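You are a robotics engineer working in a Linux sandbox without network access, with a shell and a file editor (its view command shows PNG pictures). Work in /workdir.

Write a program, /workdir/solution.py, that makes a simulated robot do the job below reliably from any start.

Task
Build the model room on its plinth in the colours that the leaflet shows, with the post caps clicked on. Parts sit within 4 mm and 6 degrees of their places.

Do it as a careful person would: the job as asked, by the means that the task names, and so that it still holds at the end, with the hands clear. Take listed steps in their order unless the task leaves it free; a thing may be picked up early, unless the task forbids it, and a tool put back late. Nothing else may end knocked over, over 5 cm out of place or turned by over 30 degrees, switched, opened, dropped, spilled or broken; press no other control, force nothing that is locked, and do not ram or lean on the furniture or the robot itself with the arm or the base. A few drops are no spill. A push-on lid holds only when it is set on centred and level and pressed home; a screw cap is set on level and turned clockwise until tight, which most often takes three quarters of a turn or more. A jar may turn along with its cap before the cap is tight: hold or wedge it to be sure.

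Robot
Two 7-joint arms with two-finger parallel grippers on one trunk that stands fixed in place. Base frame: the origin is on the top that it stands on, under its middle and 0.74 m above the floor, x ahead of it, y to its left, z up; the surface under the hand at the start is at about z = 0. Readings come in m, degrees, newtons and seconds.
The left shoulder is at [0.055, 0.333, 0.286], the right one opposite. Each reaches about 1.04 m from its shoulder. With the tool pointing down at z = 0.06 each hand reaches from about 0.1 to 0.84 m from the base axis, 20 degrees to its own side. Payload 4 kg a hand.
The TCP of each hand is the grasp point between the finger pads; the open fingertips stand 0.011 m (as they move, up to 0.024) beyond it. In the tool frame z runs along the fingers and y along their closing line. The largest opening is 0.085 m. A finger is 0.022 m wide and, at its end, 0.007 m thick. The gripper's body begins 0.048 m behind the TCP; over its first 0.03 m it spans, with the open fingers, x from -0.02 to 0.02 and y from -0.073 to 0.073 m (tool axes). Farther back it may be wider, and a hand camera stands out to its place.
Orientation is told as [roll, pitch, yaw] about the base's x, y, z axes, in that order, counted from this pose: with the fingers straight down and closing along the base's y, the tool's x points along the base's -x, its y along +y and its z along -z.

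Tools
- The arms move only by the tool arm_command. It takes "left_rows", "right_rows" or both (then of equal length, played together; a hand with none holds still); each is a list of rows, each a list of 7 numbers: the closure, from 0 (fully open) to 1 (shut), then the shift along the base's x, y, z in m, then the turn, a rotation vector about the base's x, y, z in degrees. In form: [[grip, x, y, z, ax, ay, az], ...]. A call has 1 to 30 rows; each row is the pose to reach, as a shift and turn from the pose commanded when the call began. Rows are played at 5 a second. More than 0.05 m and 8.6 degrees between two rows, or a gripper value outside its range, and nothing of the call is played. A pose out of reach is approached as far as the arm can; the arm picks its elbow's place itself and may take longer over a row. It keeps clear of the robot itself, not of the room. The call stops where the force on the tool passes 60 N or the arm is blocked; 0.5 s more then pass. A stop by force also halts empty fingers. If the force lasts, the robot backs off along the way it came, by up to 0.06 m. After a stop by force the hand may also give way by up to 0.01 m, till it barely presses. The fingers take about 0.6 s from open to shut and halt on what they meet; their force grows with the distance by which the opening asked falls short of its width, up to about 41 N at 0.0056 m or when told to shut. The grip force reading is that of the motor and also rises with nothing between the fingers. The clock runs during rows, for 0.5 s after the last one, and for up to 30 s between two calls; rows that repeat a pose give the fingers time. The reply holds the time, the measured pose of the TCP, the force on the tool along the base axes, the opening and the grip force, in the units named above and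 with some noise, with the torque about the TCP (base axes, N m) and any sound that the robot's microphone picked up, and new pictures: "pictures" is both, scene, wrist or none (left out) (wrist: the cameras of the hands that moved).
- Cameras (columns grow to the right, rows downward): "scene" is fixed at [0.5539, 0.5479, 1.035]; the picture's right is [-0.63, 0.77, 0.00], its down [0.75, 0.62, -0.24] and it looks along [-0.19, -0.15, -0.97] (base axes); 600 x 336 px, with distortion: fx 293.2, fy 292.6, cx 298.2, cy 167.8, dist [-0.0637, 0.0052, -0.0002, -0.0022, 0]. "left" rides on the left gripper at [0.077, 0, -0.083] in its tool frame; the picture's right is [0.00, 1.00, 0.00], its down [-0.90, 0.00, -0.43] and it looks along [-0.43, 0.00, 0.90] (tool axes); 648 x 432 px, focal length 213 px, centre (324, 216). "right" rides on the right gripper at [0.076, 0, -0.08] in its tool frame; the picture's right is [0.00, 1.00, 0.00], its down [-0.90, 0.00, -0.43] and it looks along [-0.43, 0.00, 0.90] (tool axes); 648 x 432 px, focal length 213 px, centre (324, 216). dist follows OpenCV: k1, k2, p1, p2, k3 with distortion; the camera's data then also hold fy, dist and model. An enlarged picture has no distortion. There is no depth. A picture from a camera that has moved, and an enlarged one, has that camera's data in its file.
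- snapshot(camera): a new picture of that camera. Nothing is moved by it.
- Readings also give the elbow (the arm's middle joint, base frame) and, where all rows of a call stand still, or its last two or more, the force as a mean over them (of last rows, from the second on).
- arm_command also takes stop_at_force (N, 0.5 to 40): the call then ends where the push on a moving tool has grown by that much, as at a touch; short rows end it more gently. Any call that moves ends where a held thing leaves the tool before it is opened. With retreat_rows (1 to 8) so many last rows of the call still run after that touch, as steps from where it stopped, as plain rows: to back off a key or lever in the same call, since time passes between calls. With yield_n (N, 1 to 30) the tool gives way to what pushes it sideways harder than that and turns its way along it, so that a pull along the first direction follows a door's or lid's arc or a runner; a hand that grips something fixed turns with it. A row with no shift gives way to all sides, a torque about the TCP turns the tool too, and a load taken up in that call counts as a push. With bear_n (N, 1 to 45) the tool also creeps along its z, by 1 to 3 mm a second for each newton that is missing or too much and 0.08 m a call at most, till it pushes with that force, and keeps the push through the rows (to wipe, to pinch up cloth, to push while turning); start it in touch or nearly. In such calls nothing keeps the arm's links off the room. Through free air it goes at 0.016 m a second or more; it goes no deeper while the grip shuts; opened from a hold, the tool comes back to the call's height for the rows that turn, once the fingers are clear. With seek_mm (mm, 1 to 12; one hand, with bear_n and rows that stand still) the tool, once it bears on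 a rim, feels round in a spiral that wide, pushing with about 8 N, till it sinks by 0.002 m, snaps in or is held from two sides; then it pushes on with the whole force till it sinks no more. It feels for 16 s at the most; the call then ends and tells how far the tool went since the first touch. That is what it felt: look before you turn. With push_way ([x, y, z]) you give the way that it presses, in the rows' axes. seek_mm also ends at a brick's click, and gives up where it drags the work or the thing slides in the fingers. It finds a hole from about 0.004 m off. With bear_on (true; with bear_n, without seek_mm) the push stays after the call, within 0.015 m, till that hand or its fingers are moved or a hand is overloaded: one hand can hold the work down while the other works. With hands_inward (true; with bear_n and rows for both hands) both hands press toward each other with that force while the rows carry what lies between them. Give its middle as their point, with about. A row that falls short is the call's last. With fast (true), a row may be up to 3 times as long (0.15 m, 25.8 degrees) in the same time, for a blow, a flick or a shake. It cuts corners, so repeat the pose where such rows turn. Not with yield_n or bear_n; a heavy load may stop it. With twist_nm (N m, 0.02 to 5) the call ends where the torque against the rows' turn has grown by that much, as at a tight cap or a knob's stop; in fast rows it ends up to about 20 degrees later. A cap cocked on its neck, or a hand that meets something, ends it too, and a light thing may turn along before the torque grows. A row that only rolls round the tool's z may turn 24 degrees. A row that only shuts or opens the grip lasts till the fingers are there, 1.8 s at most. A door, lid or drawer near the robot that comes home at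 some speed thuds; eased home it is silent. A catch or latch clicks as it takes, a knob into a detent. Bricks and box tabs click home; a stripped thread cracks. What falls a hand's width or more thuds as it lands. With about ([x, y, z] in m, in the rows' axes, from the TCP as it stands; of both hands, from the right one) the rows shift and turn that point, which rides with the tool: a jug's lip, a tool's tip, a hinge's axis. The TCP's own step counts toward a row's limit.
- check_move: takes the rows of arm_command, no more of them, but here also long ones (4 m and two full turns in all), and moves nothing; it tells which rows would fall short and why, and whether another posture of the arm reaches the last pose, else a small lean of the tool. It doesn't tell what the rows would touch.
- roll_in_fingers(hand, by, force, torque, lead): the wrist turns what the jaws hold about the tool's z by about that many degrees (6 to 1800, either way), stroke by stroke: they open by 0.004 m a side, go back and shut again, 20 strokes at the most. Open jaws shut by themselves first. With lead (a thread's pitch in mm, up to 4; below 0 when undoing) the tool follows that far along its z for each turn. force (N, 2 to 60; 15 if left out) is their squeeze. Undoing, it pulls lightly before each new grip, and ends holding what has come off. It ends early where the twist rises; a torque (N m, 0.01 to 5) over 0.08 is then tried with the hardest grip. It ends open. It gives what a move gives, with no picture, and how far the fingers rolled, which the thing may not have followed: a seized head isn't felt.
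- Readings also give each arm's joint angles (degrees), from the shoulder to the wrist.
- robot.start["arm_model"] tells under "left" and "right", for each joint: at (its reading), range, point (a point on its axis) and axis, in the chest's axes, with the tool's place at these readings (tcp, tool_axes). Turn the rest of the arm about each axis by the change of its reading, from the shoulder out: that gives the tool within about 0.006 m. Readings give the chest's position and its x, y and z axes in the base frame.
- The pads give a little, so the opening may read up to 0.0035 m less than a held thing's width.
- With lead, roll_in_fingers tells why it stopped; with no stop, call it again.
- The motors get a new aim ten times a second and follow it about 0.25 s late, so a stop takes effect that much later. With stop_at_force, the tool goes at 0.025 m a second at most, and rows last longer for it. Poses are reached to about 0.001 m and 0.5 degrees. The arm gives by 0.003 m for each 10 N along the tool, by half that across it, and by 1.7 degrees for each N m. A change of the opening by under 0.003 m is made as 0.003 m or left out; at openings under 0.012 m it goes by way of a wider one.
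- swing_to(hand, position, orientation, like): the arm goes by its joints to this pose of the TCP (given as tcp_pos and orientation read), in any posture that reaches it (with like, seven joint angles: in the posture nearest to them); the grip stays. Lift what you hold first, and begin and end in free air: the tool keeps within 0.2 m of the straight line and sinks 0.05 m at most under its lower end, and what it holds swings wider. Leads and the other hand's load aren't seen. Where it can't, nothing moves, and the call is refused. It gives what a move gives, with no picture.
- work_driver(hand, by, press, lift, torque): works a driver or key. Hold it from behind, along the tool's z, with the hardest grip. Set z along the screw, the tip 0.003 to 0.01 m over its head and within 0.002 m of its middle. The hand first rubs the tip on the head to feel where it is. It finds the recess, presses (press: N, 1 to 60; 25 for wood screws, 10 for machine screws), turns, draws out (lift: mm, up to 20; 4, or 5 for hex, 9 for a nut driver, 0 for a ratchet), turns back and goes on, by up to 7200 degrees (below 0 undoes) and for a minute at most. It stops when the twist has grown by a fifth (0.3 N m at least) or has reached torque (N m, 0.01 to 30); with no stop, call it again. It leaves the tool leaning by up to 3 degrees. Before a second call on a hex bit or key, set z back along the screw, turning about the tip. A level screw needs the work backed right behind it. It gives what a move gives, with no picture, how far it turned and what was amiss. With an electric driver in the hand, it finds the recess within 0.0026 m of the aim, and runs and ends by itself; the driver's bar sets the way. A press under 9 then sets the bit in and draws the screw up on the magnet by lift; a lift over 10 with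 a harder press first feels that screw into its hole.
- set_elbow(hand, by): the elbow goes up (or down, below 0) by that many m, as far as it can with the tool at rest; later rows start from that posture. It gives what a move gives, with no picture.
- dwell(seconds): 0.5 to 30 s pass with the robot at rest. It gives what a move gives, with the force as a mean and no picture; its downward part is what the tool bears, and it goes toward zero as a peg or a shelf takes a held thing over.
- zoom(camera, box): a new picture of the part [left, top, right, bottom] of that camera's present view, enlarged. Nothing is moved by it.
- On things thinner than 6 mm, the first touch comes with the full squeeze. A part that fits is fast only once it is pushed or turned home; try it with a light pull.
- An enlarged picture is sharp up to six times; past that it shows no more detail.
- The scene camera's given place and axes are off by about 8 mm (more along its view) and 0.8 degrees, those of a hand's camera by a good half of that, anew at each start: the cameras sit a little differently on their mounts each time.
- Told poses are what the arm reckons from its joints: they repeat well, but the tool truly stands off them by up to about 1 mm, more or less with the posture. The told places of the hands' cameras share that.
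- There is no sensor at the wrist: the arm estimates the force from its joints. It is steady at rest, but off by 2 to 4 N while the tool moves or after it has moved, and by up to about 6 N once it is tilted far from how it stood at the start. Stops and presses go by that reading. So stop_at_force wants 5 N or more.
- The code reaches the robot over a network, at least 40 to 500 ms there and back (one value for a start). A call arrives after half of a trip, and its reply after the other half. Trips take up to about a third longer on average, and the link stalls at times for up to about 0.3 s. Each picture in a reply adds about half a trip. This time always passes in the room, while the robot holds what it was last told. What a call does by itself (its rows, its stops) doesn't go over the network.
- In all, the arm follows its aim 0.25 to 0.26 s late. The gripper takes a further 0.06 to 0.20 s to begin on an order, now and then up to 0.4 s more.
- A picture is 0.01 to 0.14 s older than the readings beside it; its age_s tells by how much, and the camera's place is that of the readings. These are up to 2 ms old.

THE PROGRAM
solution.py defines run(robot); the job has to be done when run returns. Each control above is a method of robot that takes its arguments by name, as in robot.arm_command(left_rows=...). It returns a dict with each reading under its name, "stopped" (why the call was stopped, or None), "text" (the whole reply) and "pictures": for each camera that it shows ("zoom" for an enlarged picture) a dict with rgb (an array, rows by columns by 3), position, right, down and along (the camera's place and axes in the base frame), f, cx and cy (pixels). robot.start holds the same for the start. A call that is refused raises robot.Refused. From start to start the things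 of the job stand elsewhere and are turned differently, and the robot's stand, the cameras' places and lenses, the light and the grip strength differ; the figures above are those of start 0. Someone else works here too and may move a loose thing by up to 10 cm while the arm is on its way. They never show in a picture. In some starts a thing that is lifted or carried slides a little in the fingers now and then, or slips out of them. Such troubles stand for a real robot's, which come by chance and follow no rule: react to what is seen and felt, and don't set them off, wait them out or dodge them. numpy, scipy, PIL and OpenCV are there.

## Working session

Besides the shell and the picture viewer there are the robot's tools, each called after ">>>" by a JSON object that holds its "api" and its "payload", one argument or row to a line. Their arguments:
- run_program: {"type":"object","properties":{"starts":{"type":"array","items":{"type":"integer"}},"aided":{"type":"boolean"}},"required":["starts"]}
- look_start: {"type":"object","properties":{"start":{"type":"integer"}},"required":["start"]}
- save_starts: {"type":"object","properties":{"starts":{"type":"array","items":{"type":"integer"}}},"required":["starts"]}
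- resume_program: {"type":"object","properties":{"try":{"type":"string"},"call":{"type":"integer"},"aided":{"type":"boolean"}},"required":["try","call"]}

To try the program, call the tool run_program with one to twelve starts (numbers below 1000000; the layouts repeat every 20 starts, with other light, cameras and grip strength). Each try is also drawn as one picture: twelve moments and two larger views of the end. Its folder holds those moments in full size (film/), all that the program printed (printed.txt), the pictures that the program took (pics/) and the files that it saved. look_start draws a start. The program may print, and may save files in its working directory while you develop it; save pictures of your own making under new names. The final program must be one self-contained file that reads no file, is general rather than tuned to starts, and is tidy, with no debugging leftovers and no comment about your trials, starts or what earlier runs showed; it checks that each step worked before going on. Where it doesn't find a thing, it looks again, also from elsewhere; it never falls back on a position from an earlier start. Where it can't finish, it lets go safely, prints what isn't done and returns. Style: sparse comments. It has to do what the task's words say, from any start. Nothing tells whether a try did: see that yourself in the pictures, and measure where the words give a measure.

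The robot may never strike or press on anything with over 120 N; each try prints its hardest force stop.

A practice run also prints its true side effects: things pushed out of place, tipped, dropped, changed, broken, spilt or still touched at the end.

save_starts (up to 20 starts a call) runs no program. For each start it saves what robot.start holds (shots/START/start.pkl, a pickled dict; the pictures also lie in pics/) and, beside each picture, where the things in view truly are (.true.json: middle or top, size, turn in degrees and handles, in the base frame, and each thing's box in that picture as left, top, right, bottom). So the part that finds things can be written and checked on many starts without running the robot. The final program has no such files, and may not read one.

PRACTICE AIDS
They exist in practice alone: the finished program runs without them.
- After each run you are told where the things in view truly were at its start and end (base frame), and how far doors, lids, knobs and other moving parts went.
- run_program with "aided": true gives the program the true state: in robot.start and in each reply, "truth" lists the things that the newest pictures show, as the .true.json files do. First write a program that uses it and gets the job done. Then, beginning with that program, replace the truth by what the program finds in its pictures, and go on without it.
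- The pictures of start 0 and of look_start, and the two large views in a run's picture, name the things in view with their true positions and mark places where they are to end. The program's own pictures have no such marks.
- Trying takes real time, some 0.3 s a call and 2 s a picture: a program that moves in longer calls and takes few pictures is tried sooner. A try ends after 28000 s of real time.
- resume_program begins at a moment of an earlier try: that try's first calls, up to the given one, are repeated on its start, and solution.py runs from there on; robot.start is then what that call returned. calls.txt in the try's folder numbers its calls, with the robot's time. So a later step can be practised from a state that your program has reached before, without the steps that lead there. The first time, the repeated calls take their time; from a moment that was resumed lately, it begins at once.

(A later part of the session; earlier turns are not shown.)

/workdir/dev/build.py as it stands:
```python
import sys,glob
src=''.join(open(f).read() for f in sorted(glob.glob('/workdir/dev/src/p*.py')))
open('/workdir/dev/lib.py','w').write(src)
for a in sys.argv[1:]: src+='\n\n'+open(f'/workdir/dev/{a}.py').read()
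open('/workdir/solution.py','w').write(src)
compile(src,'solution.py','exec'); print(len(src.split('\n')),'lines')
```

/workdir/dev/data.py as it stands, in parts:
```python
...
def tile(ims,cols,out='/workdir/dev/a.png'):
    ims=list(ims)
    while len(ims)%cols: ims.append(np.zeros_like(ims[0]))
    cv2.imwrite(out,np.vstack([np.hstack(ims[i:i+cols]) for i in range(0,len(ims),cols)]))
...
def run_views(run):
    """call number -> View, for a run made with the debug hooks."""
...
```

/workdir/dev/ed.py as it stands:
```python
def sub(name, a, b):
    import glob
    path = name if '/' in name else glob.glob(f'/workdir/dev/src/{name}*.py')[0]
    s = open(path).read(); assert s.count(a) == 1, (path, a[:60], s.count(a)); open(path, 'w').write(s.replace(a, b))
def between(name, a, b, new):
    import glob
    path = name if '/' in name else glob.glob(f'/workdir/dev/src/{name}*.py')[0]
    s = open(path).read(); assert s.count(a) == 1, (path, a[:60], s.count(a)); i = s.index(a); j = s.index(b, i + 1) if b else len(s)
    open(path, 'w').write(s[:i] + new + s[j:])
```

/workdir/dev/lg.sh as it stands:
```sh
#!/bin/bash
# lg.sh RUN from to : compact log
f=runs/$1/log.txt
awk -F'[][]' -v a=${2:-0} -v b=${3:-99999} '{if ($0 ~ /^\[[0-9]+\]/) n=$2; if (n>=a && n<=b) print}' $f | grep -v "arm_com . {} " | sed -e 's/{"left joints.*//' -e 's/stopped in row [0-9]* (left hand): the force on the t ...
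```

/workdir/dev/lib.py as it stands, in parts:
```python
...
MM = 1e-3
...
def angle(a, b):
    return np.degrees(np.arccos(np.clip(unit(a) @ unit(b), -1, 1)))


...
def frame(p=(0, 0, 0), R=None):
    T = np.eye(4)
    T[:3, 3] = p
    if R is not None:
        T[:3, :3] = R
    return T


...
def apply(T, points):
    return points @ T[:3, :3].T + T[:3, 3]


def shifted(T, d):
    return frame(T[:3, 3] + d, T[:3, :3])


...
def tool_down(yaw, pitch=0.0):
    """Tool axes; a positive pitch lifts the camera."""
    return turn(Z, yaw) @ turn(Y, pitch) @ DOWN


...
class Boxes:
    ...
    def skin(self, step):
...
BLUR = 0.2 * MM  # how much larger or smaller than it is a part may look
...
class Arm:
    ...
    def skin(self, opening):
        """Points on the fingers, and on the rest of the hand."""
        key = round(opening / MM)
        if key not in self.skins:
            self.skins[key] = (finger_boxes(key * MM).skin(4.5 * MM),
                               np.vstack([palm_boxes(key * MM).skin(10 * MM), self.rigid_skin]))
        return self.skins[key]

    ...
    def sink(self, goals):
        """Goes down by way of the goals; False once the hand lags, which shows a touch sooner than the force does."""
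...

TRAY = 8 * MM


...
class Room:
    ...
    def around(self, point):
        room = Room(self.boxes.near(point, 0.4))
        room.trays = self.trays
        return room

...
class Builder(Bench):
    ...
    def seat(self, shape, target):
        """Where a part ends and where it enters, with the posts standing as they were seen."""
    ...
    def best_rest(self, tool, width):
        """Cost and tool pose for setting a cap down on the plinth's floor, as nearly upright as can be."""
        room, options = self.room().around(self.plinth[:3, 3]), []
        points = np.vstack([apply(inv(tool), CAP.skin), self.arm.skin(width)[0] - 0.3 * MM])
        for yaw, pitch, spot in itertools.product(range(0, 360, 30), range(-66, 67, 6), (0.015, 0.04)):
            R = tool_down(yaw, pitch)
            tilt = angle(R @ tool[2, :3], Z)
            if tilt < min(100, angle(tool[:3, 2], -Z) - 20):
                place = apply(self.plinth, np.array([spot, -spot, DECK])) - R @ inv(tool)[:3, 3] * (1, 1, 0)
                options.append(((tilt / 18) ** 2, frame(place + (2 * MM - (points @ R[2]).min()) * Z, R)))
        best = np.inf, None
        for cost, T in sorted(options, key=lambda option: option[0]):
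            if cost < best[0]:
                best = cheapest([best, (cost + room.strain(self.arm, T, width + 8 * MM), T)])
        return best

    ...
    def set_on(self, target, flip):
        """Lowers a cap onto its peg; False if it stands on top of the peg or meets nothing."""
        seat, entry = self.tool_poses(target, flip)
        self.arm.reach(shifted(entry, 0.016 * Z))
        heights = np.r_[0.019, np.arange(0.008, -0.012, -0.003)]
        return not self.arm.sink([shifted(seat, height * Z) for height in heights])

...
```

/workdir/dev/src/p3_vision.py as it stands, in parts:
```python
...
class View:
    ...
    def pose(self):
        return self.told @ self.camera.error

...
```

View /workdir/dev/a.png

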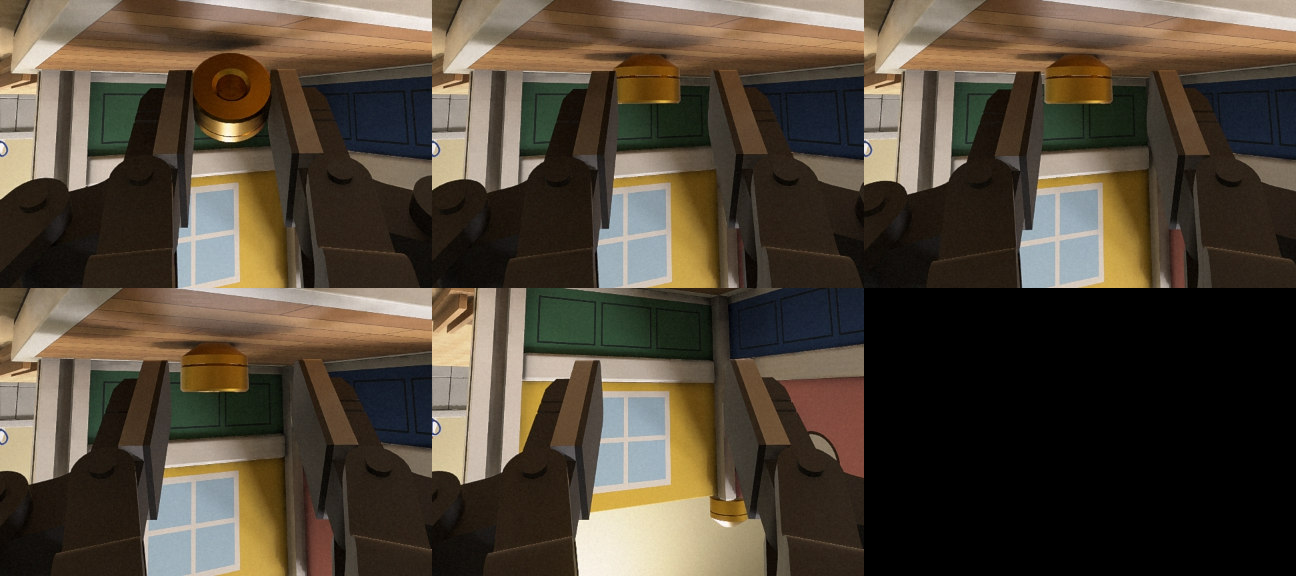

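```bash
cd /workdir/dev && python3 - <<'E'
from ed import *
between('p7', '''        """Cost and tool pose for setting a cap down''', '''        best = np.inf, None''', '''        """Cost and tool pose for setting a cap down on the plinth's floor: nearly upright, or else squarely on its side."""
        room, options = self.room().around(self.plinth[:3, 3]), []
        cap, fingers = apply(inv(tool), CAP.skin), self.arm.skin(width)[0]
        for yaw, pitch, spot in itertools.product(range(0, 360, 30), range(-66, 67, 4), (0.015, 0.04)):
            R = tool_down(yaw, pitch)
            tilt = angle(R @ tool[2, :3], Z)
            if tilt < 32 or 85 < tilt < 91:
                place = apply(self.plinth, np.array([spot, -spot, DECK])) - R @ inv(tool)[:3, 3] * (1, 1, 0)
                height = max(0.5 * MM - (cap @ R[2]).min(), 2 * MM - (fingers @ R[2]).min())
                options.append(((tilt / 20) ** 2 if tilt < 32 else 9, frame(place + height * Z, R)))
''')
sub('p7', '''        return not self.arm.sink([shifted(seat, height * Z) for height in heights])''',
'''        return not self.arm.sink([shifted(seat, height * Z) for height in heights]) and self.arm.pose[2, 3] < seat[2, 3] + 5 * MM''')
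E
cd ..; dev/lg.sh 022_start1 280 325 170 | grep -v pegs;  awk -F'[][]' '$2>=286 && $2<=318' runs/022_start1/moves.txt | grep -v "20[45]\.[0-9])" | cut -c1-100; grep -h "set_on" runs/02[12]*/log.txt | sed -e 's/.*tcp([^,]*,[^,]*,\([0-9.]*\)) seat([^,]*,[^,]*,\([0-9.]*\)).*/\1 \2/' | awk '{printf "%.1f ", $1-$2}'
```

```text
[285]  inspect -> 
       rail/whi q1.11 s0.86 n313 (11.5,160.5,15.2)y-90.0t0.0 true(11,160,15)y-90t0
[285]  pick rail/whi q1.11 s0.86 n313 (11.5,160.5,15.2)y-90.0t0.0 true(11,160,15)y-90t0 grip(-8,0,21) pitch20 cost1.2 open28
[292]   !! pick Trouble('the fingers did not close on the rail')
[294] do =========== right dado rail t=634 cpu=81
[300]  inspect -> 
       rail/whi q1.13 s0.87 n350 (12.7,160.7,15.1)y-89.9t0.0 true(12,160,15)y-90t0
[300]  pick rail/whi q1.13 s0.87 n350 (12.7,160.7,15.1)y-89.9t0.0 true(12,160,15)y-90t0 grip(7,0,21) pitch20 cost1.5 open28
[307]   !! pick Trouble('the fingers did not close on the rail')
[309] do =========== right dado rail t=667 cpu=85
[315]  inspect -> 
       rail/whi q1.13 s0.87 n348 (12.8,160.6,15.3)y-89.9t0.0 true(12,160,15)y-90t0
[315]  pick rail/whi q1.13 s0.87 n348 (12.8,160.6,15.3)y-89.9t0.0 true(12,160,15)y-90t0 grip(-21,0,22) pitch15 cost1.8 open28
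[320]  pick -> w0.012
[324]  measure_hold -> rail/whi q0.82 s0.63 n157 (354.8,309.6,199.2)y179.2t0.2 true(355,309,200)y-1t3 hold(-12.6,0.3,34.2)(-0.1,14.9,0.1)
[286] arm l  (11.6,152.9,60.2) F (-0.2,0.9,0.4) w 0.028  
[288] arm l  (11.7,153.0,61.0) F (0.0,0.7,-0.3) w 0.028  
[289] arm l stop=7 (12.0,153.5,36.3) F (0.4,1.1,-0.7) w 0.028  
[290] arm l  (11.9,153.5,36.4) F (0.4,0.6,-0.3) w 0.0196  
[291] arm l  (11.9,153.5,36.4) F (0.3,1.0,-0.6) w 0.028  
[292] arm l  (11.7,153.4,60.3) F (0.8,-0.3,-0.4) w 0.028  
[293] arm l  (11.8,153.4,60.1) F (0.4,-0.2,-0.5) w 0.0368  
[301] arm l  (12.9,168.6,59.8) F (1.5,0.1,0.4) w 0.028  
[303] arm l  (12.9,168.2,60.1) F (1.4,0.0,0.6) w 0.028  
[304] arm l stop=7 (12.0,168.3,36.4) F (0.8,-0.2,1.2) w 0.028  
[305] arm l  (12.0,168.1,36.6) F (1.5,-0.5,1.1) w 0.0196  
[306] arm l  (12.0,168.2,36.6) F (1.5,-0.2,0.4) w 0.028  
[307] arm l  (12.0,168.7,60.8) F (0.2,0.6,-1.5) w 0.028  
[308] arm l  (12.2,168.4,60.6) F (1.2,-0.2,-0.2) w 0.0368  
[316] arm l  (12.5,139.9,59.2) F (1.6,-0.3,-0.1) w 0.028  
[318] arm l  (12.7,139.7,59.8) F (2.2,-0.4,-0.2) w 0.028  
1.1 0.2 0.6 2.1 2.7 2.2 1.0 1.7 -0.5 -0.2 11.4 24.4 1.6 0.3 -0.8 1.4 0.3 0.8 1.1 
```

```bash
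cd /workdir/dev && python3 - <<'E'
from data import *
V=run_views('022_start1')
tile([V[n].rgb[...,::-1] for n in (287,302,317,285)],2)
E
grep -h "pick rail" ../runs/02[12]*/log.txt | sed 's/.*n[0-9]* //' | cut -c1-120
```

```text
(438.6,495.4,6.8)y-176.9t0.0 true(439,496,7)y3t0 grip(0,0,27) pitch0 cost2.9 open28
(406.8,470.4,4.7)y3.9t0.0 true(408,471,7)y4t0 grip(0,0,22) pitch0 cost1.2 open20
(425.1,673.9,13.9)y31.9t9.3 true(426,675,14)y-148t11 grip(2,0,19) pitch5 cost0.3 open28
(55.8,160.1,14.6)y-90.0t0.0 true(55,160,15)y-90t0 grip(7,0,22) pitch20 cost2.0 open28
(11.5,160.5,15.2)y-90.0t0.0 true(11,160,15)y-90t0 grip(-8,0,21) pitch20 cost1.2 open28
(12.7,160.7,15.1)y-89.9t0.0 true(12,160,15)y-90t0 grip(7,0,21) pitch20 cost1.5 open28
(12.8,160.6,15.3)y-89.9t0.0 true(12,160,15)y-90t0 grip(-21,0,22) pitch15 cost1.8 open28
(479.0,523.0,6.4)y86.2t90.0 true(478,523,6)y-94t90 grip(41,-21,0) pitch90 cost2.8 open30
(395.6,590.3,15.7)y89.9t0.0 true(395,590,15)y90t0 grip(0,0,19) pitch0 cost0.3 open28
(394.8,590.0,14.1)y90.1t0.0 true(395,590,15)y90t0 grip(-2,0,21) pitch5 cost0.7 open28
(480.4,615.5,6.0)y97.1t90.0 true(480,616,6)y97t90 grip(0,-23,0) pitch90 cost1.5 open22
(465.9,673.6,13.4)y-103.0t6.4 true(467,673,14)y77t6 grip(0,0,19) pitch0 cost0.3 open28
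(405.6,586.8,14.6)y-95.6t0.0 true(406,587,15)y84t0 grip(-15,0,19) pitch0 cost0.9 open28
(394.6,590.5,14.5)y-90.0t0.0 true(395,590,15)y90t0 grip(0,0,19) pitch0 cost0.3 open28
(484.6,570.2,5.8)y80.8t90.0 true(485,570,6)y81t90 grip(18,-21,0) pitch90 cost1.8 open30
```

View /workdir/dev/a.png

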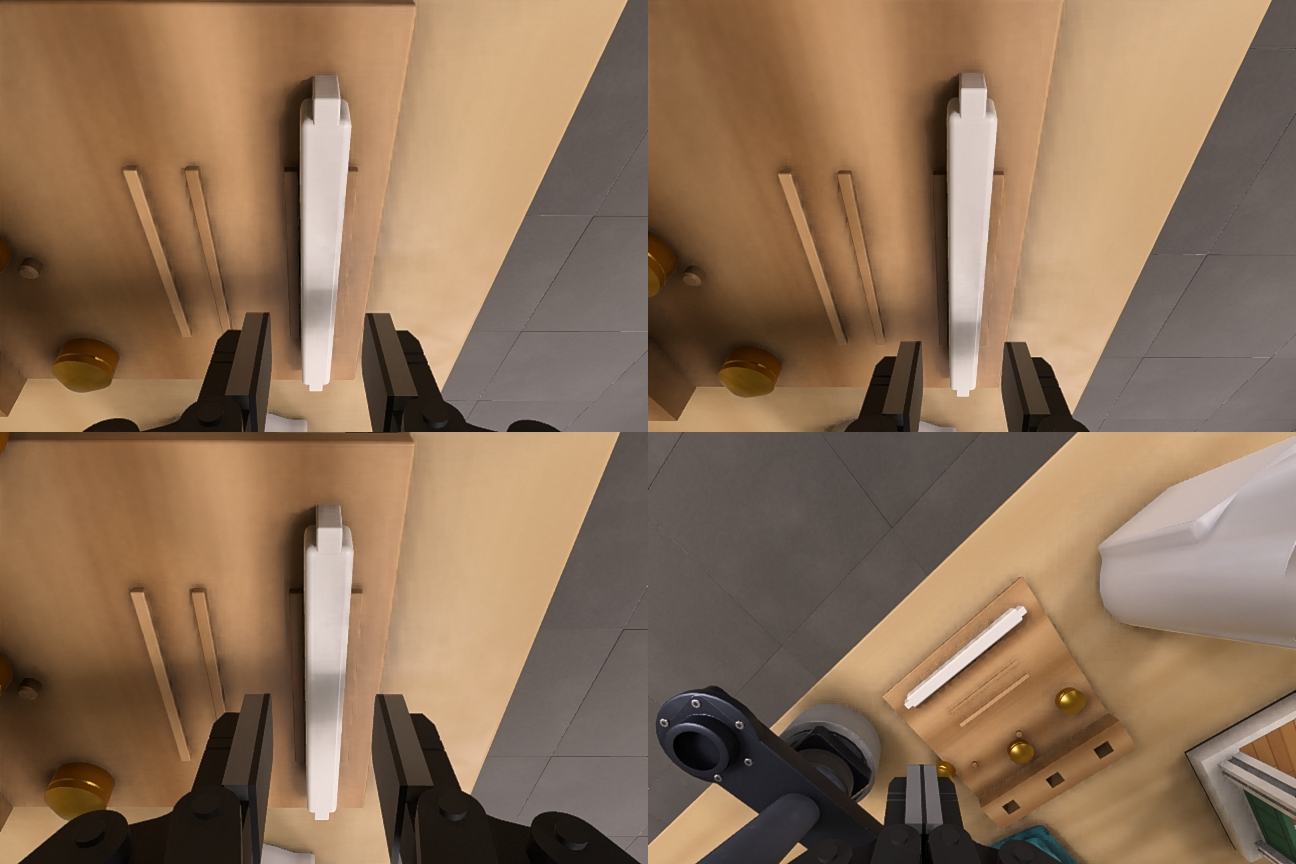

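```bash
cd /workdir/dev && python3 - <<'E'
from ed import *
sub('p5', "TRAY = 8 * MM\n", "TRAY = 9.5 * MM  # with its ribs\n")
E
python3 build.py; python3 t15.py 216 201 218 2>&1 | cut -c1-400; python3 build.py debug
```

```text
1960 lines
216 [ 51. -28.] p0.0p0 p0.8p5 p0.0p0 d2.7p0 d7.2p0 r0.4p0 rTURN[0.1 ease25,25,22 camz-1 back0.6]1.0p0(3s) w1.1p0 w1.2p0 cTURN[13.1 tilt89 pitch46]14.4p10(4s) c0.5p0 c1.8p8
201 [111. -26.] p2.6p15 p1.3p10 p0.3p0 d2.7p0 d7.2p0 r2.7p20 r2.5p20 w1.2p0 w1.2p0 c5.2p32 c3.7p20 c1.7p11
218 [154. -34.] p0.1p0 p0.2p0 p0.0p0 d2.7p0 d7.7p0(3s) r0.8p0 r1.2p0 w1.2p0 w1.6p0 c2.0p5 c1.3p2 c0.3p0
2091 lines
```

>>> {"api": "run_program", "payload": {
  "starts": [16,10,19,0,3,5,6,7,8,9,12,13],
  "aided": true
}}

```text
start 16: the program ran to its end; ended at 1013 s after 554 calls; force stops 0; side effects: none; picture: runs/024_start16/film.png
truly, at the start (base frame, m): model plinth middle [0.29, 0.358, 0.011], turned -177.0 degrees; grooved post middle [0.28, 0.536, 0.085], turned 90.0 degrees; grooved post middle [0.28, 0.59, 0.085], turned 90.0 degrees; grooved post middle [0.28, 0.644, 0.085], turned 90.0 degrees; green dado panel middle [0.396, 0.062, 0.029], turned 86.0 degrees; blue dado panel middle [0.44, 0.059, 0.029], turned 86.0 degrees; dado rail middle [0.395, 0.59, 0.015], turned 90.0 degrees; dado rail middle [0.48, 0.616, 0.006], turned 97.0 degrees; yellow window wall middle [0.265, 0.07, 0.042], turned 86.0 degrees; pink clock wall middle [0.353, 0.065, 0.042], turned 86.0 degrees; post cap middle [0.366, 0.479, 0.01], turned 9.0 degrees; post cap middle [0.338, 0.556, 0.017], turned 94.0 degrees; post cap middle [0.47, 0.506, 0.013], turned 4.0 degrees; post rack middle [0.355, 0.59, 0.014], turned 90.0 degrees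; grey window wall middle [0.309, 0.068, 0.042], turned 86.0 degrees; wall panel rack middle [0.353, 0.065, 0.01], turned 86.0 degrees
truly, at the end (base frame, m): model plinth middle [0.337, 0.334, 0.011], turned -179.0 degrees; grooved post middle [0.411, 0.264, 0.08], turned 92.0 degrees; grooved post middle [0.407, 0.408, 0.08], turned 92.0 degrees; grooved post middle [0.267, 0.26, 0.08], turned 1.0 degrees; green dado panel middle [0.339, 0.262, 0.043], turned -179.0 degrees; blue dado panel middle [0.41, 0.336, 0.043], turned -89.0 degrees; dado rail middle [0.41, 0.336, 0.071], turned -89.0 degrees; dado rail middle [0.339, 0.263, 0.071], turned -179.0 degrees; yellow window wall middle [0.339, 0.262, 0.112], turned -179.0 degrees; pink clock wall middle [0.409, 0.336, 0.112], turned -88.0 degrees; post cap middle [0.411, 0.264, 0.157], turned -129.0 degrees; post cap middle [0.407, 0.408, 0.157], turned 16.0 degrees; post cap middle [0.267, 0.26, 0.157], turned -145.0 degrees; dose collar middle [0.23, -0.255, 0.007], turned 90.0 degrees; plunger knob middle [0.227, -0.18, 0.013], turned 90.0 degrees; barrel cap middle [0.16, -0.22, 0.009], turned 90.0 degrees
The model room is built.

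start 10: the program ran to its end; ended at 938 s after 477 calls; force stops 0; side effects: none; picture: runs/024_start10/film.png
truly, at the start (base frame, m): model plinth middle [0.394, -0.337, 0.011], turned -18.0 degrees; grooved post middle [0.38, -0.164, 0.085], turned 90.0 degrees; grooved post middle [0.38, -0.11, 0.085], turned 90.0 degrees; grooved post middle [0.38, -0.056, 0.085], turned 90.0 degrees; green dado panel middle [0.514, -0.578, 0.029], turned 101.0 degrees; blue dado panel middle [0.557, -0.57, 0.029], turned 101.0 degrees; dado rail middle [0.495, -0.11, 0.015], turned 90.0 degrees; dado rail middle [0.54, -0.11, 0.015], turned 90.0 degrees; yellow window wall middle [0.385, -0.602, 0.042], turned 101.0 degrees; pink clock wall middle [0.471, -0.586, 0.042], turned 101.0 degrees; post cap middle [0.422, -0.169, 0.017], turned 162.0 degrees; post cap middle [0.455, -0.113, 0.017], turned -31.0 degrees; post cap middle [0.425, -0.054, 0.017], turned -50.0 degrees; grey window wall middle [0.428, -0.594, 0.042], turned 101.0 degrees; wall panel rack middle [0.471, -0.586, 0.01], turned 101.0 degrees; post rack middle [0.455, -0.11, 0.014], turned 90.0 degrees
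truly, at the end (base frame, m): model plinth middle [0.394, -0.337, 0.011], turned -18.0 degrees; grooved post middle [0.303, -0.384, 0.08], turned 72.0 degrees; grooved post middle [0.485, -0.291, 0.08], turned -108.0 degrees; grooved post middle [0.347, -0.247, 0.08], turned -108.0 degrees; green dado panel middle [0.416, -0.268, 0.043], turned 162.0 degrees; blue dado panel middle [0.325, -0.315, 0.043], turned 72.0 degrees; dado rail middle [0.326, -0.315, 0.071], turned 72.0 degrees; dado rail middle [0.417, -0.269, 0.071], turned -18.0 degrees; yellow window wall middle [0.415, -0.269, 0.112], turned 162.0 degrees; pink clock wall middle [0.325, -0.316, 0.112], turned 72.0 degrees; post cap middle [0.347, -0.247, 0.157], turned 54.0 degrees; post cap middle [0.485, -0.291, 0.157], turned -78.0 degrees; post cap middle [0.303, -0.384, 0.157], turned -158.0 degrees; roller cage middle [0.315, 0.27, 0.024], turned 90.0 degrees; roller sleeve middle [0.225, 0.225, 0.051], turned 90.0 degrees; roller frame middle [0.188, 0.44, 0.093], turned 180.0 degrees
The model room is built.

start 19: the program ran to its end; ended at 997 s after 516 calls; force stops 0; side effects: none; picture: runs/024_start19/film.png
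truly, at the start (base frame, m): model plinth middle [0.317, 0.354, 0.011], turned -83.0 degrees; grooved post middle [0.287, 0.544, 0.085], turned 85.0 degrees; grooved post middle [0.292, 0.598, 0.085], turned 85.0 degrees; grooved post middle [0.297, 0.651, 0.085], turned 85.0 degrees; green dado panel middle [0.382, 0.115, 0.029], turned 93.0 degrees; blue dado panel middle [0.426, 0.117, 0.029], turned 93.0 degrees; dado rail middle [0.407, 0.587, 0.015], turned 85.0 degrees; dado rail middle [0.467, 0.673, 0.014], turned 77.0 degrees; yellow window wall middle [0.25, 0.108, 0.042], turned 93.0 degrees; pink clock wall middle [0.338, 0.113, 0.042], turned 93.0 degrees; post cap middle [0.371, 0.582, 0.017], turned 98.0 degrees; post cap middle [0.24, 0.546, 0.009], turned 117.0 degrees; post cap middle [0.362, 0.52, 0.017], turned 54.0 degrees; grey window wall middle [0.294, 0.11, 0.042], turned 93.0 degrees; wall panel rack middle [0.338, 0.113, 0.01], turned 93.0 degrees; post rack middle [0.367, 0.591, 0.014], turned 85.0 degrees
truly, at the end (base frame, m): model plinth middle [0.336, 0.359, 0.011], turned -82.0 degrees; grooved post middle [0.398, 0.44, 0.08], turned 98.0 degrees; grooved post middle [0.255, 0.421, 0.08], turned 98.0 degrees; grooved post middle [0.417, 0.297, 0.08], turned -82.0 degrees; green dado panel middle [0.407, 0.369, 0.043], turned -82.0 degrees; blue dado panel middle [0.326, 0.43, 0.043], turned -172.0 degrees; dado rail middle [0.407, 0.369, 0.071], turned -82.0 degrees; dado rail middle [0.327, 0.431, 0.071], turned 8.0 degrees; yellow window wall middle [0.408, 0.369, 0.112], turned 98.0 degrees; pink clock wall middle [0.327, 0.43, 0.112], turned -172.0 degrees; post cap middle [0.417, 0.297, 0.157], turned 151.0 degrees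; post cap middle [0.255, 0.421, 0.157], turned 109.0 degrees; post cap middle [0.398, 0.44, 0.157], turned 1.0 degrees; dose collar middle [0.23, -0.255, 0.007], turned 90.0 degrees; grey window wall middle [0.294, 0.111, 0.042], turned 93.0 degrees; plunger knob middle [0.227, -0.18, 0.013], turned 90.0 degrees
The model room is built.

start 0: the program ran to its end; ended at 1092 s after 594 calls; force stops 0; side effects: none; picture: runs/024_start0/film.png
truly, at the start (base frame, m): model plinth middle [0.314, 0.338, 0.011], turned -12.0 degrees; grooved post middle [0.33, 0.536, 0.085], turned 90.0 degrees; grooved post middle [0.33, 0.59, 0.085], turned 90.0 degrees; grooved post middle [0.33, 0.644, 0.085], turned 90.0 degrees; green dado panel middle [0.442, 0.068, 0.029], turned 75.0 degrees; blue dado panel middle [0.484, 0.057, 0.029], turned 75.0 degrees; dado rail middle [0.445, 0.59, 0.015], turned 90.0 degrees; dado rail middle [0.49, 0.59, 0.015], turned 90.0 degrees; yellow window wall middle [0.314, 0.101, 0.042], turned 75.0 degrees; pink clock wall middle [0.399, 0.079, 0.042], turned 75.0 degrees; post cap middle [0.375, 0.536, 0.017], turned -103.0 degrees; post cap middle [0.29, 0.503, 0.009], turned -59.0 degrees; post cap middle [0.39, 0.646, 0.017], turned 90.0 degrees; folded teal t-shirt middle [0.17, 0.725, 0.031], turned 91.0 degrees; roller sleeve middle [0.175, 0.925, 0.051], turned 90.0 degrees; folded teal t-shirt middle [0.16, 0.721, 0.01], turned 89.0 degrees
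truly, at the end (base frame, m): model plinth middle [0.371, 0.342, 0.011], turned -12.0 degrees; grooved post middle [0.316, 0.428, 0.08], turned 78.0 degrees; grooved post middle [0.286, 0.287, 0.08], turned 78.0 degrees; grooved post middle [0.457, 0.398, 0.08], turned 78.0 degrees; green dado panel middle [0.387, 0.413, 0.043], turned 168.0 degrees; blue dado panel middle [0.301, 0.357, 0.043], turned 78.0 degrees; dado rail middle [0.386, 0.413, 0.071], turned -12.0 degrees; dado rail middle [0.302, 0.358, 0.071], turned -102.0 degrees; yellow window wall middle [0.387, 0.412, 0.112], turned -12.0 degrees; pink clock wall middle [0.301, 0.357, 0.112], turned -102.0 degrees; post cap middle [0.457, 0.398, 0.157], turned -115.0 degrees; post cap middle [0.286, 0.287, 0.157], turned -42.0 degrees; post cap middle [0.316, 0.428, 0.157], turned -27.0 degrees; dose collar middle [0.28, -0.255, 0.007], turned 90.0 degrees; plunger knob middle [0.277, -0.18, 0.013], turned 90.0 degrees; stirring paddle middle [0.135, -0.245, 0.061], turned 90.0 degrees
pink clock wall: the wall has shifted too far in the fingers
The model room is built.

start 3: the program ran to its end; ended at 991 s after 480 calls; force stops 0; side effects: none; picture: runs/024_start3/film.png
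truly, at the start (base frame, m): model plinth middle [0.355, 0.353, 0.011], turned 29.0 degrees; grooved post middle [0.28, 0.536, 0.085], turned 90.0 degrees; grooved post middle [0.28, 0.59, 0.085], turned 90.0 degrees; grooved post middle [0.28, 0.644, 0.085], turned 90.0 degrees; green dado panel middle [0.4, 0.077, 0.029], turned 105.0 degrees; blue dado panel middle [0.442, 0.088, 0.029], turned 105.0 degrees; dado rail middle [0.395, 0.59, 0.015], turned 90.0 degrees; dado rail middle [0.44, 0.59, 0.015], turned 90.0 degrees; yellow window wall middle [0.273, 0.042, 0.042], turned 105.0 degrees; pink clock wall middle [0.358, 0.065, 0.042], turned 105.0 degrees; post cap middle [0.34, 0.534, 0.017], turned 90.0 degrees; post cap middle [0.354, 0.58, 0.017], turned 71.0 degrees; post cap middle [0.357, 0.629, 0.017], turned -132.0 degrees; grey window wall middle [0.315, 0.054, 0.042], turned 105.0 degrees; wall panel rack middle [0.358, 0.065, 0.01], turned 105.0 degrees; post rack middle [0.355, 0.59, 0.014], turned 90.0 degrees
truly, at the end (base frame, m): model plinth middle [0.372, 0.357, 0.011], turned 30.0 degrees; grooved post middle [0.274, 0.384, 0.08], turned 30.0 degrees; grooved post middle [0.399, 0.455, 0.08], turned 30.0 degrees; grooved post middle [0.345, 0.259, 0.08], turned -151.0 degrees; green dado panel middle [0.336, 0.42, 0.043], turned -150.0 degrees; blue dado panel middle [0.309, 0.322, 0.043], turned 120.0 degrees; dado rail middle [0.337, 0.42, 0.071], turned -150.0 degrees; dado rail middle [0.309, 0.322, 0.071], turned -60.0 degrees; yellow window wall middle [0.336, 0.42, 0.112], turned -151.0 degrees; pink clock wall middle [0.31, 0.322, 0.112], turned -61.0 degrees; post cap middle [0.274, 0.384, 0.157], turned 179.0 degrees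; post cap middle [0.345, 0.259, 0.157], turned -141.0 degrees; post cap middle [0.399, 0.455, 0.157], turned -139.0 degrees; dose collar middle [0.23, -0.255, 0.007], turned 90.0 degrees; plunger knob middle [0.227, -0.18, 0.013], turned 90.0 degrees; barrel cap middle [0.16, -0.22, 0.009], turned 90.0 degrees
The model room is built.

start 5: the program ran to its end; ended at 829 s after 475 calls; force stops 0; side effects: none; picture: runs/024_start5/film.png
truly, at the start (base frame, m): model plinth middle [0.307, 0.333, 0.011], turned -178.0 degrees; grooved post middle [0.283, 0.544, 0.085], turned 85.0 degrees; grooved post middle [0.288, 0.598, 0.085], turned 85.0 degrees; grooved post middle [0.292, 0.652, 0.085], turned 85.0 degrees; green dado panel middle [0.365, 0.119, 0.029], turned 122.0 degrees; blue dado panel middle [0.403, 0.142, 0.029], turned 122.0 degrees; dado rail middle [0.402, 0.589, 0.015], turned 85.0 degrees; dado rail middle [0.447, 0.585, 0.015], turned 85.0 degrees; yellow window wall middle [0.253, 0.05, 0.042], turned 122.0 degrees; pink clock wall middle [0.328, 0.096, 0.042], turned 122.0 degrees; post cap middle [0.343, 0.537, 0.017], turned 85.0 degrees; post cap middle [0.348, 0.593, 0.017], turned 85.0 degrees; post cap middle [0.352, 0.649, 0.017], turned 85.0 degrees; grey window wall middle [0.29, 0.073, 0.042], turned 122.0 degrees; wall panel rack middle [0.328, 0.096, 0.01], turned 122.0 degrees; pump barrel middle [0.19, -0.1, 0.048], turned 90.0 degrees
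truly, at the end (base frame, m): model plinth middle [0.339, 0.319, 0.011], turned -178.0 degrees; grooved post middle [0.414, 0.25, 0.08], turned -87.0 degrees; grooved post middle [0.408, 0.394, 0.08], turned -178.0 degrees; grooved post middle [0.27, 0.245, 0.08], turned 2.0 degrees; green dado panel middle [0.343, 0.248, 0.043], turned -178.0 degrees; blue dado panel middle [0.411, 0.323, 0.043], turned -88.0 degrees; dado rail middle [0.411, 0.322, 0.071], turned 92.0 degrees; dado rail middle [0.342, 0.247, 0.071], turned 2.0 degrees; yellow window wall middle [0.343, 0.247, 0.112], turned -178.0 degrees; pink clock wall middle [0.411, 0.322, 0.112], turned 92.0 degrees; post cap middle [0.414, 0.25, 0.157], turned 44.0 degrees; post cap middle [0.408, 0.394, 0.157], turned -167.0 degrees; post cap middle [0.27, 0.245, 0.157], turned 57.0 degrees; dose collar middle [0.23, -0.255, 0.007], turned 90.0 degrees; plunger knob middle [0.227, -0.18, 0.013], turned 90.0 degrees; grey window wall middle [0.29, 0.073, 0.042], turned 122.0 degrees
The model room is built.

start 6: the program ran to its end; ended at 1113 s after 699 calls; force stops 0; side effects: none; picture: runs/024_start6/film.png
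truly, at the start (base frame, m): model plinth middle [0.322, 0.36, 0.011], turned 155.0 degrees; grooved post middle [0.293, 0.552, 0.085], turned 83.0 degrees; grooved post middle [0.3, 0.605, 0.085], turned 83.0 degrees; grooved post middle [0.307, 0.659, 0.085], turned 83.0 degrees; green dado panel middle [0.401, 0.108, 0.029], turned 109.0 degrees; blue dado panel middle [0.442, 0.122, 0.029], turned 109.0 degrees; dado rail middle [0.42, 0.635, 0.015], turned 83.0 degrees; dado rail middle [0.459, 0.585, 0.015], turned 83.0 degrees; yellow window wall middle [0.276, 0.065, 0.042], turned 109.0 degrees; pink clock wall middle [0.359, 0.094, 0.042], turned 109.0 degrees; post cap middle [0.378, 0.602, 0.017], turned 83.0 degrees; post cap middle [0.404, 0.536, 0.017], turned -43.0 degrees; post cap middle [0.367, 0.653, 0.017], turned 83.0 degrees; grey window wall middle [0.317, 0.08, 0.042], turned 109.0 degrees; wall panel rack middle [0.359, 0.094, 0.01], turned 109.0 degrees; post rack middle [0.374, 0.596, 0.014], turned 83.0 degrees
truly, at the end (base frame, m): model plinth middle [0.38, 0.36, 0.011], turned 154.0 degrees; grooved post middle [0.413, 0.264, 0.08], turned 64.0 degrees; grooved post middle [0.284, 0.326, 0.08], turned -26.0 degrees; grooved post middle [0.476, 0.394, 0.08], turned -26.0 degrees; green dado panel middle [0.349, 0.295, 0.043], turned 154.0 degrees; blue dado panel middle [0.445, 0.329, 0.043], turned -116.0 degrees; dado rail middle [0.444, 0.328, 0.071], turned 64.0 degrees; dado rail middle [0.348, 0.295, 0.071], turned -26.0 degrees; yellow window wall middle [0.349, 0.295, 0.112], turned 154.0 degrees; pink clock wall middle [0.445, 0.328, 0.112], turned -116.0 degrees; post cap middle [0.476, 0.394, 0.157], turned 8.0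 degrees; post cap middle [0.284, 0.326, 0.157], turned -23.0 degrees; post cap middle [0.413, 0.264, 0.157], turned -3.0 degrees; dose collar middle [0.23, -0.255, 0.007], turned 90.0 degrees; plunger knob middle [0.227, -0.18, 0.013], turned 90.0 degrees; grey window wall middle [0.317, 0.08, 0.042], turned 109.0 degrees
pink clock wall: the wall would not go in
pink clock wall: the wall has shifted too far in the fingers
yellow window wall: the wall has shifted too far in the fingers
The model room is built.

start 7: the program ran to its end; ended at 968 s after 518 calls; force stops 0; side effects: none; picture: runs/024_start7/film.png
truly, at the start (base frame, m): model plinth middle [0.365, 0.381, 0.011], turned 86.0 degrees; grooved post middle [0.28, 0.536, 0.085], turned 90.0 degrees; grooved post middle [0.28, 0.59, 0.085], turned 90.0 degrees; grooved post middle [0.28, 0.644, 0.085], turned 90.0 degrees; green dado panel middle [0.413, 0.134, 0.029], turned 84.0 degrees; blue dado panel middle [0.457, 0.129, 0.029], turned 84.0 degrees; dado rail middle [0.395, 0.59, 0.015], turned 90.0 degrees; dado rail middle [0.44, 0.59, 0.015], turned 90.0 degrees; yellow window wall middle [0.282, 0.147, 0.042], turned 84.0 degrees; pink clock wall middle [0.37, 0.138, 0.042], turned 84.0 degrees; post cap middle [0.34, 0.534, 0.017], turned 90.0 degrees; post cap middle [0.331, 0.605, 0.017], turned -87.0 degrees; post cap middle [0.348, 0.659, 0.017], turned 4.0 degrees; grey window wall middle [0.326, 0.143, 0.042], turned 84.0 degrees; wall panel rack middle [0.37, 0.138, 0.01], turned 84.0 degrees; post rack middle [0.355, 0.59, 0.014], turned 90.0 degrees
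truly, at the end (base frame, m): model plinth middle [0.365, 0.382, 0.011], turned 86.0 degrees; grooved post middle [0.432, 0.305, 0.08], turned 86.0 degrees; grooved post middle [0.298, 0.459, 0.08], turned -94.0 degrees; grooved post middle [0.288, 0.315, 0.08], turned -4.0 degrees; green dado panel middle [0.293, 0.387, 0.043], turned -94.0 degrees; blue dado panel middle [0.36, 0.31, 0.043], turned 176.0 degrees; dado rail middle [0.293, 0.386, 0.071], turned -94.0 degrees; dado rail middle [0.36, 0.31, 0.071], turned -4.0 degrees; yellow window wall middle [0.294, 0.386, 0.112], turned -94.0 degrees; pink clock wall middle [0.36, 0.31, 0.112], turned 176.0 degrees; post cap middle [0.288, 0.315, 0.157], turned -19.0 degrees; post cap middle [0.432, 0.305, 0.157], turned -93.0 degrees; post cap middle [0.298, 0.459, 0.157], turned 45.0 degrees; grey window wall middle [0.326, 0.143, 0.042], turned 84.0 degrees; dose collar middle [0.23, -0.255, 0.007], turned 90.0 degrees; plunger knob middle [0.227, -0.18, 0.013], turned 90.0 degrees
left dado rail: the rail has shifted too far in the fingers
The model room is built.

start 8: the program ran to its end; ended at 942 s after 482 calls; force stops 0; side effects: none; picture: runs/024_start8/film.png
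truly, at the start (base frame, m): model plinth middle [0.345, 0.358, 0.011], turned -119.0 degrees; grooved post middle [0.28, 0.536, 0.085], turned 90.0 degrees; grooved post middle [0.28, 0.59, 0.085], turned 90.0 degrees; grooved post middle [0.28, 0.644, 0.085], turned 90.0 degrees; green dado panel middle [0.377, 0.083, 0.029], turned 99.0 degrees; blue dado panel middle [0.42, 0.09, 0.029], turned 99.0 degrees; dado rail middle [0.395, 0.59, 0.015], turned 90.0 degrees; dado rail middle [0.44, 0.59, 0.015], turned 90.0 degrees; yellow window wall middle [0.246, 0.061, 0.042], turned 99.0 degrees; pink clock wall middle [0.333, 0.075, 0.042], turned 99.0 degrees; post cap middle [0.354, 0.55, 0.017], turned -11.0 degrees; post cap middle [0.34, 0.59, 0.017], turned 90.0 degrees; post cap middle [0.335, 0.684, 0.009], turned -44.0 degrees; grey window wall middle [0.29, 0.068, 0.042], turned 99.0 degrees; wall panel rack middle [0.333, 0.075, 0.01], turned 99.0 degrees; pump barrel middle [0.19, -0.1, 0.048], turned 90.0 degrees
truly, at the end (base frame, m): model plinth middle [0.345, 0.358, 0.011], turned -119.0 degrees; grooved post middle [0.317, 0.456, 0.08], turned -119.0 degrees; grooved post middle [0.373, 0.26, 0.08], turned -119.0 degrees; grooved post middle [0.443, 0.386, 0.08], turned -30.0 degrees; green dado panel middle [0.408, 0.323, 0.043], turned -119.0 degrees; blue dado panel middle [0.38, 0.421, 0.043], turned 151.0 degrees; dado rail middle [0.407, 0.323, 0.071], turned 61.0 degrees; dado rail middle [0.38, 0.421, 0.071], turned -29.0 degrees; yellow window wall middle [0.408, 0.323, 0.112], turned -119.0 degrees; pink clock wall middle [0.38, 0.421, 0.112], turned 151.0 degrees; post cap middle [0.317, 0.456, 0.157], turned 126.0 degrees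; post cap middle [0.443, 0.386, 0.157], turned 91.0 degrees; post cap middle [0.373, 0.26, 0.157], turned -43.0 degrees; dose collar middle [0.23, -0.255, 0.007], turned 90.0 degrees; plunger knob middle [0.227, -0.18, 0.013], turned 90.0 degrees; barrel cap middle [0.16, -0.22, 0.009], turned 90.0 degrees
blue dado panel: the part slipped out of the fingers
The model room is built.

start 9: the program ran to its end; ended at 1005 s after 504 calls; force stops 0; side effects: none; picture: runs/024_start9/film.png
truly, at the start (base frame, m): model plinth middle [0.328, 0.334, 0.011], turned 167.0 degrees; grooved post middle [0.28, 0.536, 0.085], turned 90.0 degrees; grooved post middle [0.28, 0.59, 0.085], turned 90.0 degrees; grooved post middle [0.28, 0.644, 0.085], turned 90.0 degrees; green dado panel middle [0.405, 0.056, 0.029], turned 80.0 degrees; blue dado panel middle [0.449, 0.048, 0.029], turned 80.0 degrees; dado rail middle [0.395, 0.59, 0.015], turned 90.0 degrees; dado rail middle [0.44, 0.59, 0.015], turned 90.0 degrees; yellow window wall middle [0.275, 0.079, 0.042], turned 80.0 degrees; pink clock wall middle [0.362, 0.064, 0.042], turned 80.0 degrees; post cap middle [0.331, 0.716, 0.009], turned -48.0 degrees; post cap middle [0.389, 0.741, 0.009], turned -179.0 degrees; post cap middle [0.351, 0.625, 0.017], turned 14.0 degrees; grey window wall middle [0.319, 0.072, 0.042], turned 80.0 degrees; folded teal t-shirt middle [0.12, 0.725, 0.031], turned 91.0 degrees; wall panel rack middle [0.362, 0.064, 0.01], turned 80.0 degrees
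truly, at the end (base frame, m): model plinth middle [0.365, 0.318, 0.011], turned 167.0 degrees; grooved post middle [0.419, 0.232, 0.08], turned 77.0 degrees; grooved post middle [0.451, 0.373, 0.08], turned -13.0 degrees; grooved post middle [0.278, 0.264, 0.08], turned -13.0 degrees; green dado panel middle [0.349, 0.248, 0.043], turned 167.0 degrees; blue dado panel middle [0.435, 0.303, 0.043], turned -103.0 degrees; dado rail middle [0.348, 0.248, 0.071], turned -13.0 degrees; dado rail middle [0.435, 0.303, 0.071], turned 78.0 degrees; yellow window wall middle [0.349, 0.248, 0.112], turned 167.0 degrees; pink clock wall middle [0.435, 0.303, 0.112], turned 78.0 degrees; post cap middle [0.278, 0.264, 0.157], turned -137.0 degrees; post cap middle [0.451, 0.372, 0.158], turned 33.0 degrees; post cap middle [0.419, 0.232, 0.157], turned -15.0 degrees; dose collar middle [0.23, -0.255, 0.007], turned 90.0 degrees; plunger knob middle [0.227, -0.18, 0.013], turned 90.0 degrees; grey window wall middle [0.318, 0.072, 0.042], turned 80.0 degrees
The model room is built.

start 12: the program ran to its end; ended at 907 s after 491 calls; force stops 0; side effects: none; picture: runs/024_start12/film.png
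truly, at the start (base frame, m): model plinth middle [0.33, 0.376, 0.011], turned 90.0 degrees; grooved post middle [0.28, 0.536, 0.085], turned 90.0 degrees; grooved post middle [0.28, 0.59, 0.085], turned 90.0 degrees; grooved post middle [0.28, 0.644, 0.085], turned 90.0 degrees; green dado panel middle [0.362, 0.08, 0.029], turned 58.0 degrees; blue dado panel middle [0.399, 0.056, 0.029], turned 58.0 degrees; dado rail middle [0.395, 0.59, 0.015], turned 90.0 degrees; dado rail middle [0.458, 0.514, 0.015], turned 83.0 degrees; yellow window wall middle [0.249, 0.149, 0.042], turned 58.0 degrees; pink clock wall middle [0.324, 0.103, 0.042], turned 58.0 degrees; post cap middle [0.34, 0.534, 0.017], turned 90.0 degrees; post cap middle [0.34, 0.59, 0.017], turned 90.0 degrees; post rack middle [0.355, 0.59, 0.014], turned 90.0 degrees; grey window wall middle [0.287, 0.126, 0.042], turned 58.0 degrees; wall panel rack middle [0.324, 0.103, 0.01], turned 58.0 degrees; pump barrel middle [0.19, -0.1, 0.048], turned 90.0 degrees
truly, at the end (base frame, m): model plinth middle [0.381, 0.315, 0.011], turned 87.0 degrees; grooved post middle [0.449, 0.239, 0.08], turned 177.0 degrees; grooved post middle [0.313, 0.39, 0.08], turned -93.0 degrees; grooved post middle [0.306, 0.247, 0.08], turned -93.0 degrees; green dado panel middle [0.309, 0.319, 0.043], turned 87.0 degrees; blue dado panel middle [0.378, 0.243, 0.043], turned 177.0 degrees; dado rail middle [0.31, 0.318, 0.071], turned -93.0 degrees; dado rail middle [0.378, 0.243, 0.071], turned 177.0 degrees; yellow window wall middle [0.31, 0.319, 0.112], turned -93.0 degrees; pink clock wall middle [0.378, 0.242, 0.112], turned 177.0 degrees; post cap middle [0.306, 0.247, 0.157], turned -63.0 degrees; post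 cap middle [0.314, 0.391, 0.158], turned -169.0 degrees; post cap middle [0.449, 0.239, 0.157], turned -79.0 degrees; dose collar middle [0.23, -0.255, 0.007], turned 90.0 degrees; grey window wall middle [0.287, 0.126, 0.042], turned 58.0 degrees; plunger knob middle [0.227, -0.18, 0.013], turned 90.0 degrees
The model room is built.

start 13: the program ran to its end; ended at 542 s after 237 calls; force stops 0; side effects: model dado blue is still touched; picture: runs/024_start13/film.png
truly, at the start (base frame, m): model plinth middle [0.342, 0.341, 0.011], turned 88.0 degrees; grooved post middle [0.28, 0.536, 0.085], turned 90.0 degrees; grooved post middle [0.28, 0.59, 0.085], turned 90.0 degrees; grooved post middle [0.28, 0.644, 0.085], turned 90.0 degrees; green dado panel middle [0.39, 0.107, 0.029], turned 90.0 degrees; blue dado panel middle [0.434, 0.107, 0.029], turned 90.0 degrees; dado rail middle [0.395, 0.497, 0.007], turned 180.0 degrees; dado rail middle [0.478, 0.674, 0.006], turned 85.0 degrees; yellow window wall middle [0.258, 0.107, 0.042], turned 90.0 degrees; pink clock wall middle [0.346, 0.107, 0.042], turned 90.0 degrees; post cap middle [0.34, 0.534, 0.017], turned 90.0 degrees; post cap middle [0.473, 0.567, 0.009], turned 137.0 degrees; post cap middle [0.34, 0.646, 0.017], turned 90.0 degrees; grey window wall middle [0.302, 0.107, 0.042], turned 90.0 degrees; wall panel rack middle [0.346, 0.107, 0.01], turned 90.0 degrees; pump barrel middle [0.19, -0.1, 0.048], turned 90.0 degrees
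truly, at the end (base frame, m): model plinth middle [0.38, 0.335, 0.011], turned 88.0 degrees; grooved post middle [0.449, 0.26, 0.08], turned 87.0 degrees; grooved post middle [0.311, 0.41, 0.08], turned 87.0 degrees; grooved post middle [0.305, 0.266, 0.08], turned 88.0 degrees; green dado panel middle [0.39, 0.107, 0.029], turned 90.0 degrees; blue dado panel middle [0.375, -0.102, 0.313], turned 126.0 degrees; dado rail middle [0.395, 0.497, 0.007], turned 180.0 degrees; dado rail middle [0.478, 0.674, 0.006], turned 85.0 degrees; yellow window wall middle [0.258, 0.107, 0.042], turned 90.0 degrees; pink clock wall middle [0.346, 0.107, 0.042], turned 90.0 degrees; post cap middle [0.34, 0.534, 0.017], turned 90.0 degrees; post cap middle [0.473, 0.567, 0.009], turned 137.0 degrees; post cap middle [0.34, 0.646, 0.017], turned 90.0 degrees; pump barrel middle [0.19, -0.1, 0.048], turned 90.0 degrees; plunger knob middle [0.227, -0.18, 0.013], turned 90.0 degrees; grey window wall middle [0.302, 0.107, 0.042], turned 90.0 degrees
blue dado panel: the left hand did not get where it was sent
blue dado panel: the dado cannot be taken back
blue dado panel: the dado cannot be taken back
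blue dado panel: the hand has no room to take the dado
blue dado panel: the right hand did not get where it was sent
blue dado panel: the right hand did not get where it was sent
blue dado panel: the right hand did not get where it was sent
blue dado panel: the right hand did not get where it was sent
blue dado panel: the right hand did not get where it was sent
last check: the left hand did not get where it was sent
hands: the left hand did not get where it was sent
hands: the left hand did not get where it was sent
hands: the left hand did not get where it was sent
Not done: blue dado panel, green dado panel, left dado rail, right dado rail, pink clock wall, yellow window wall, post cap 1, post cap 2, post cap 3
```

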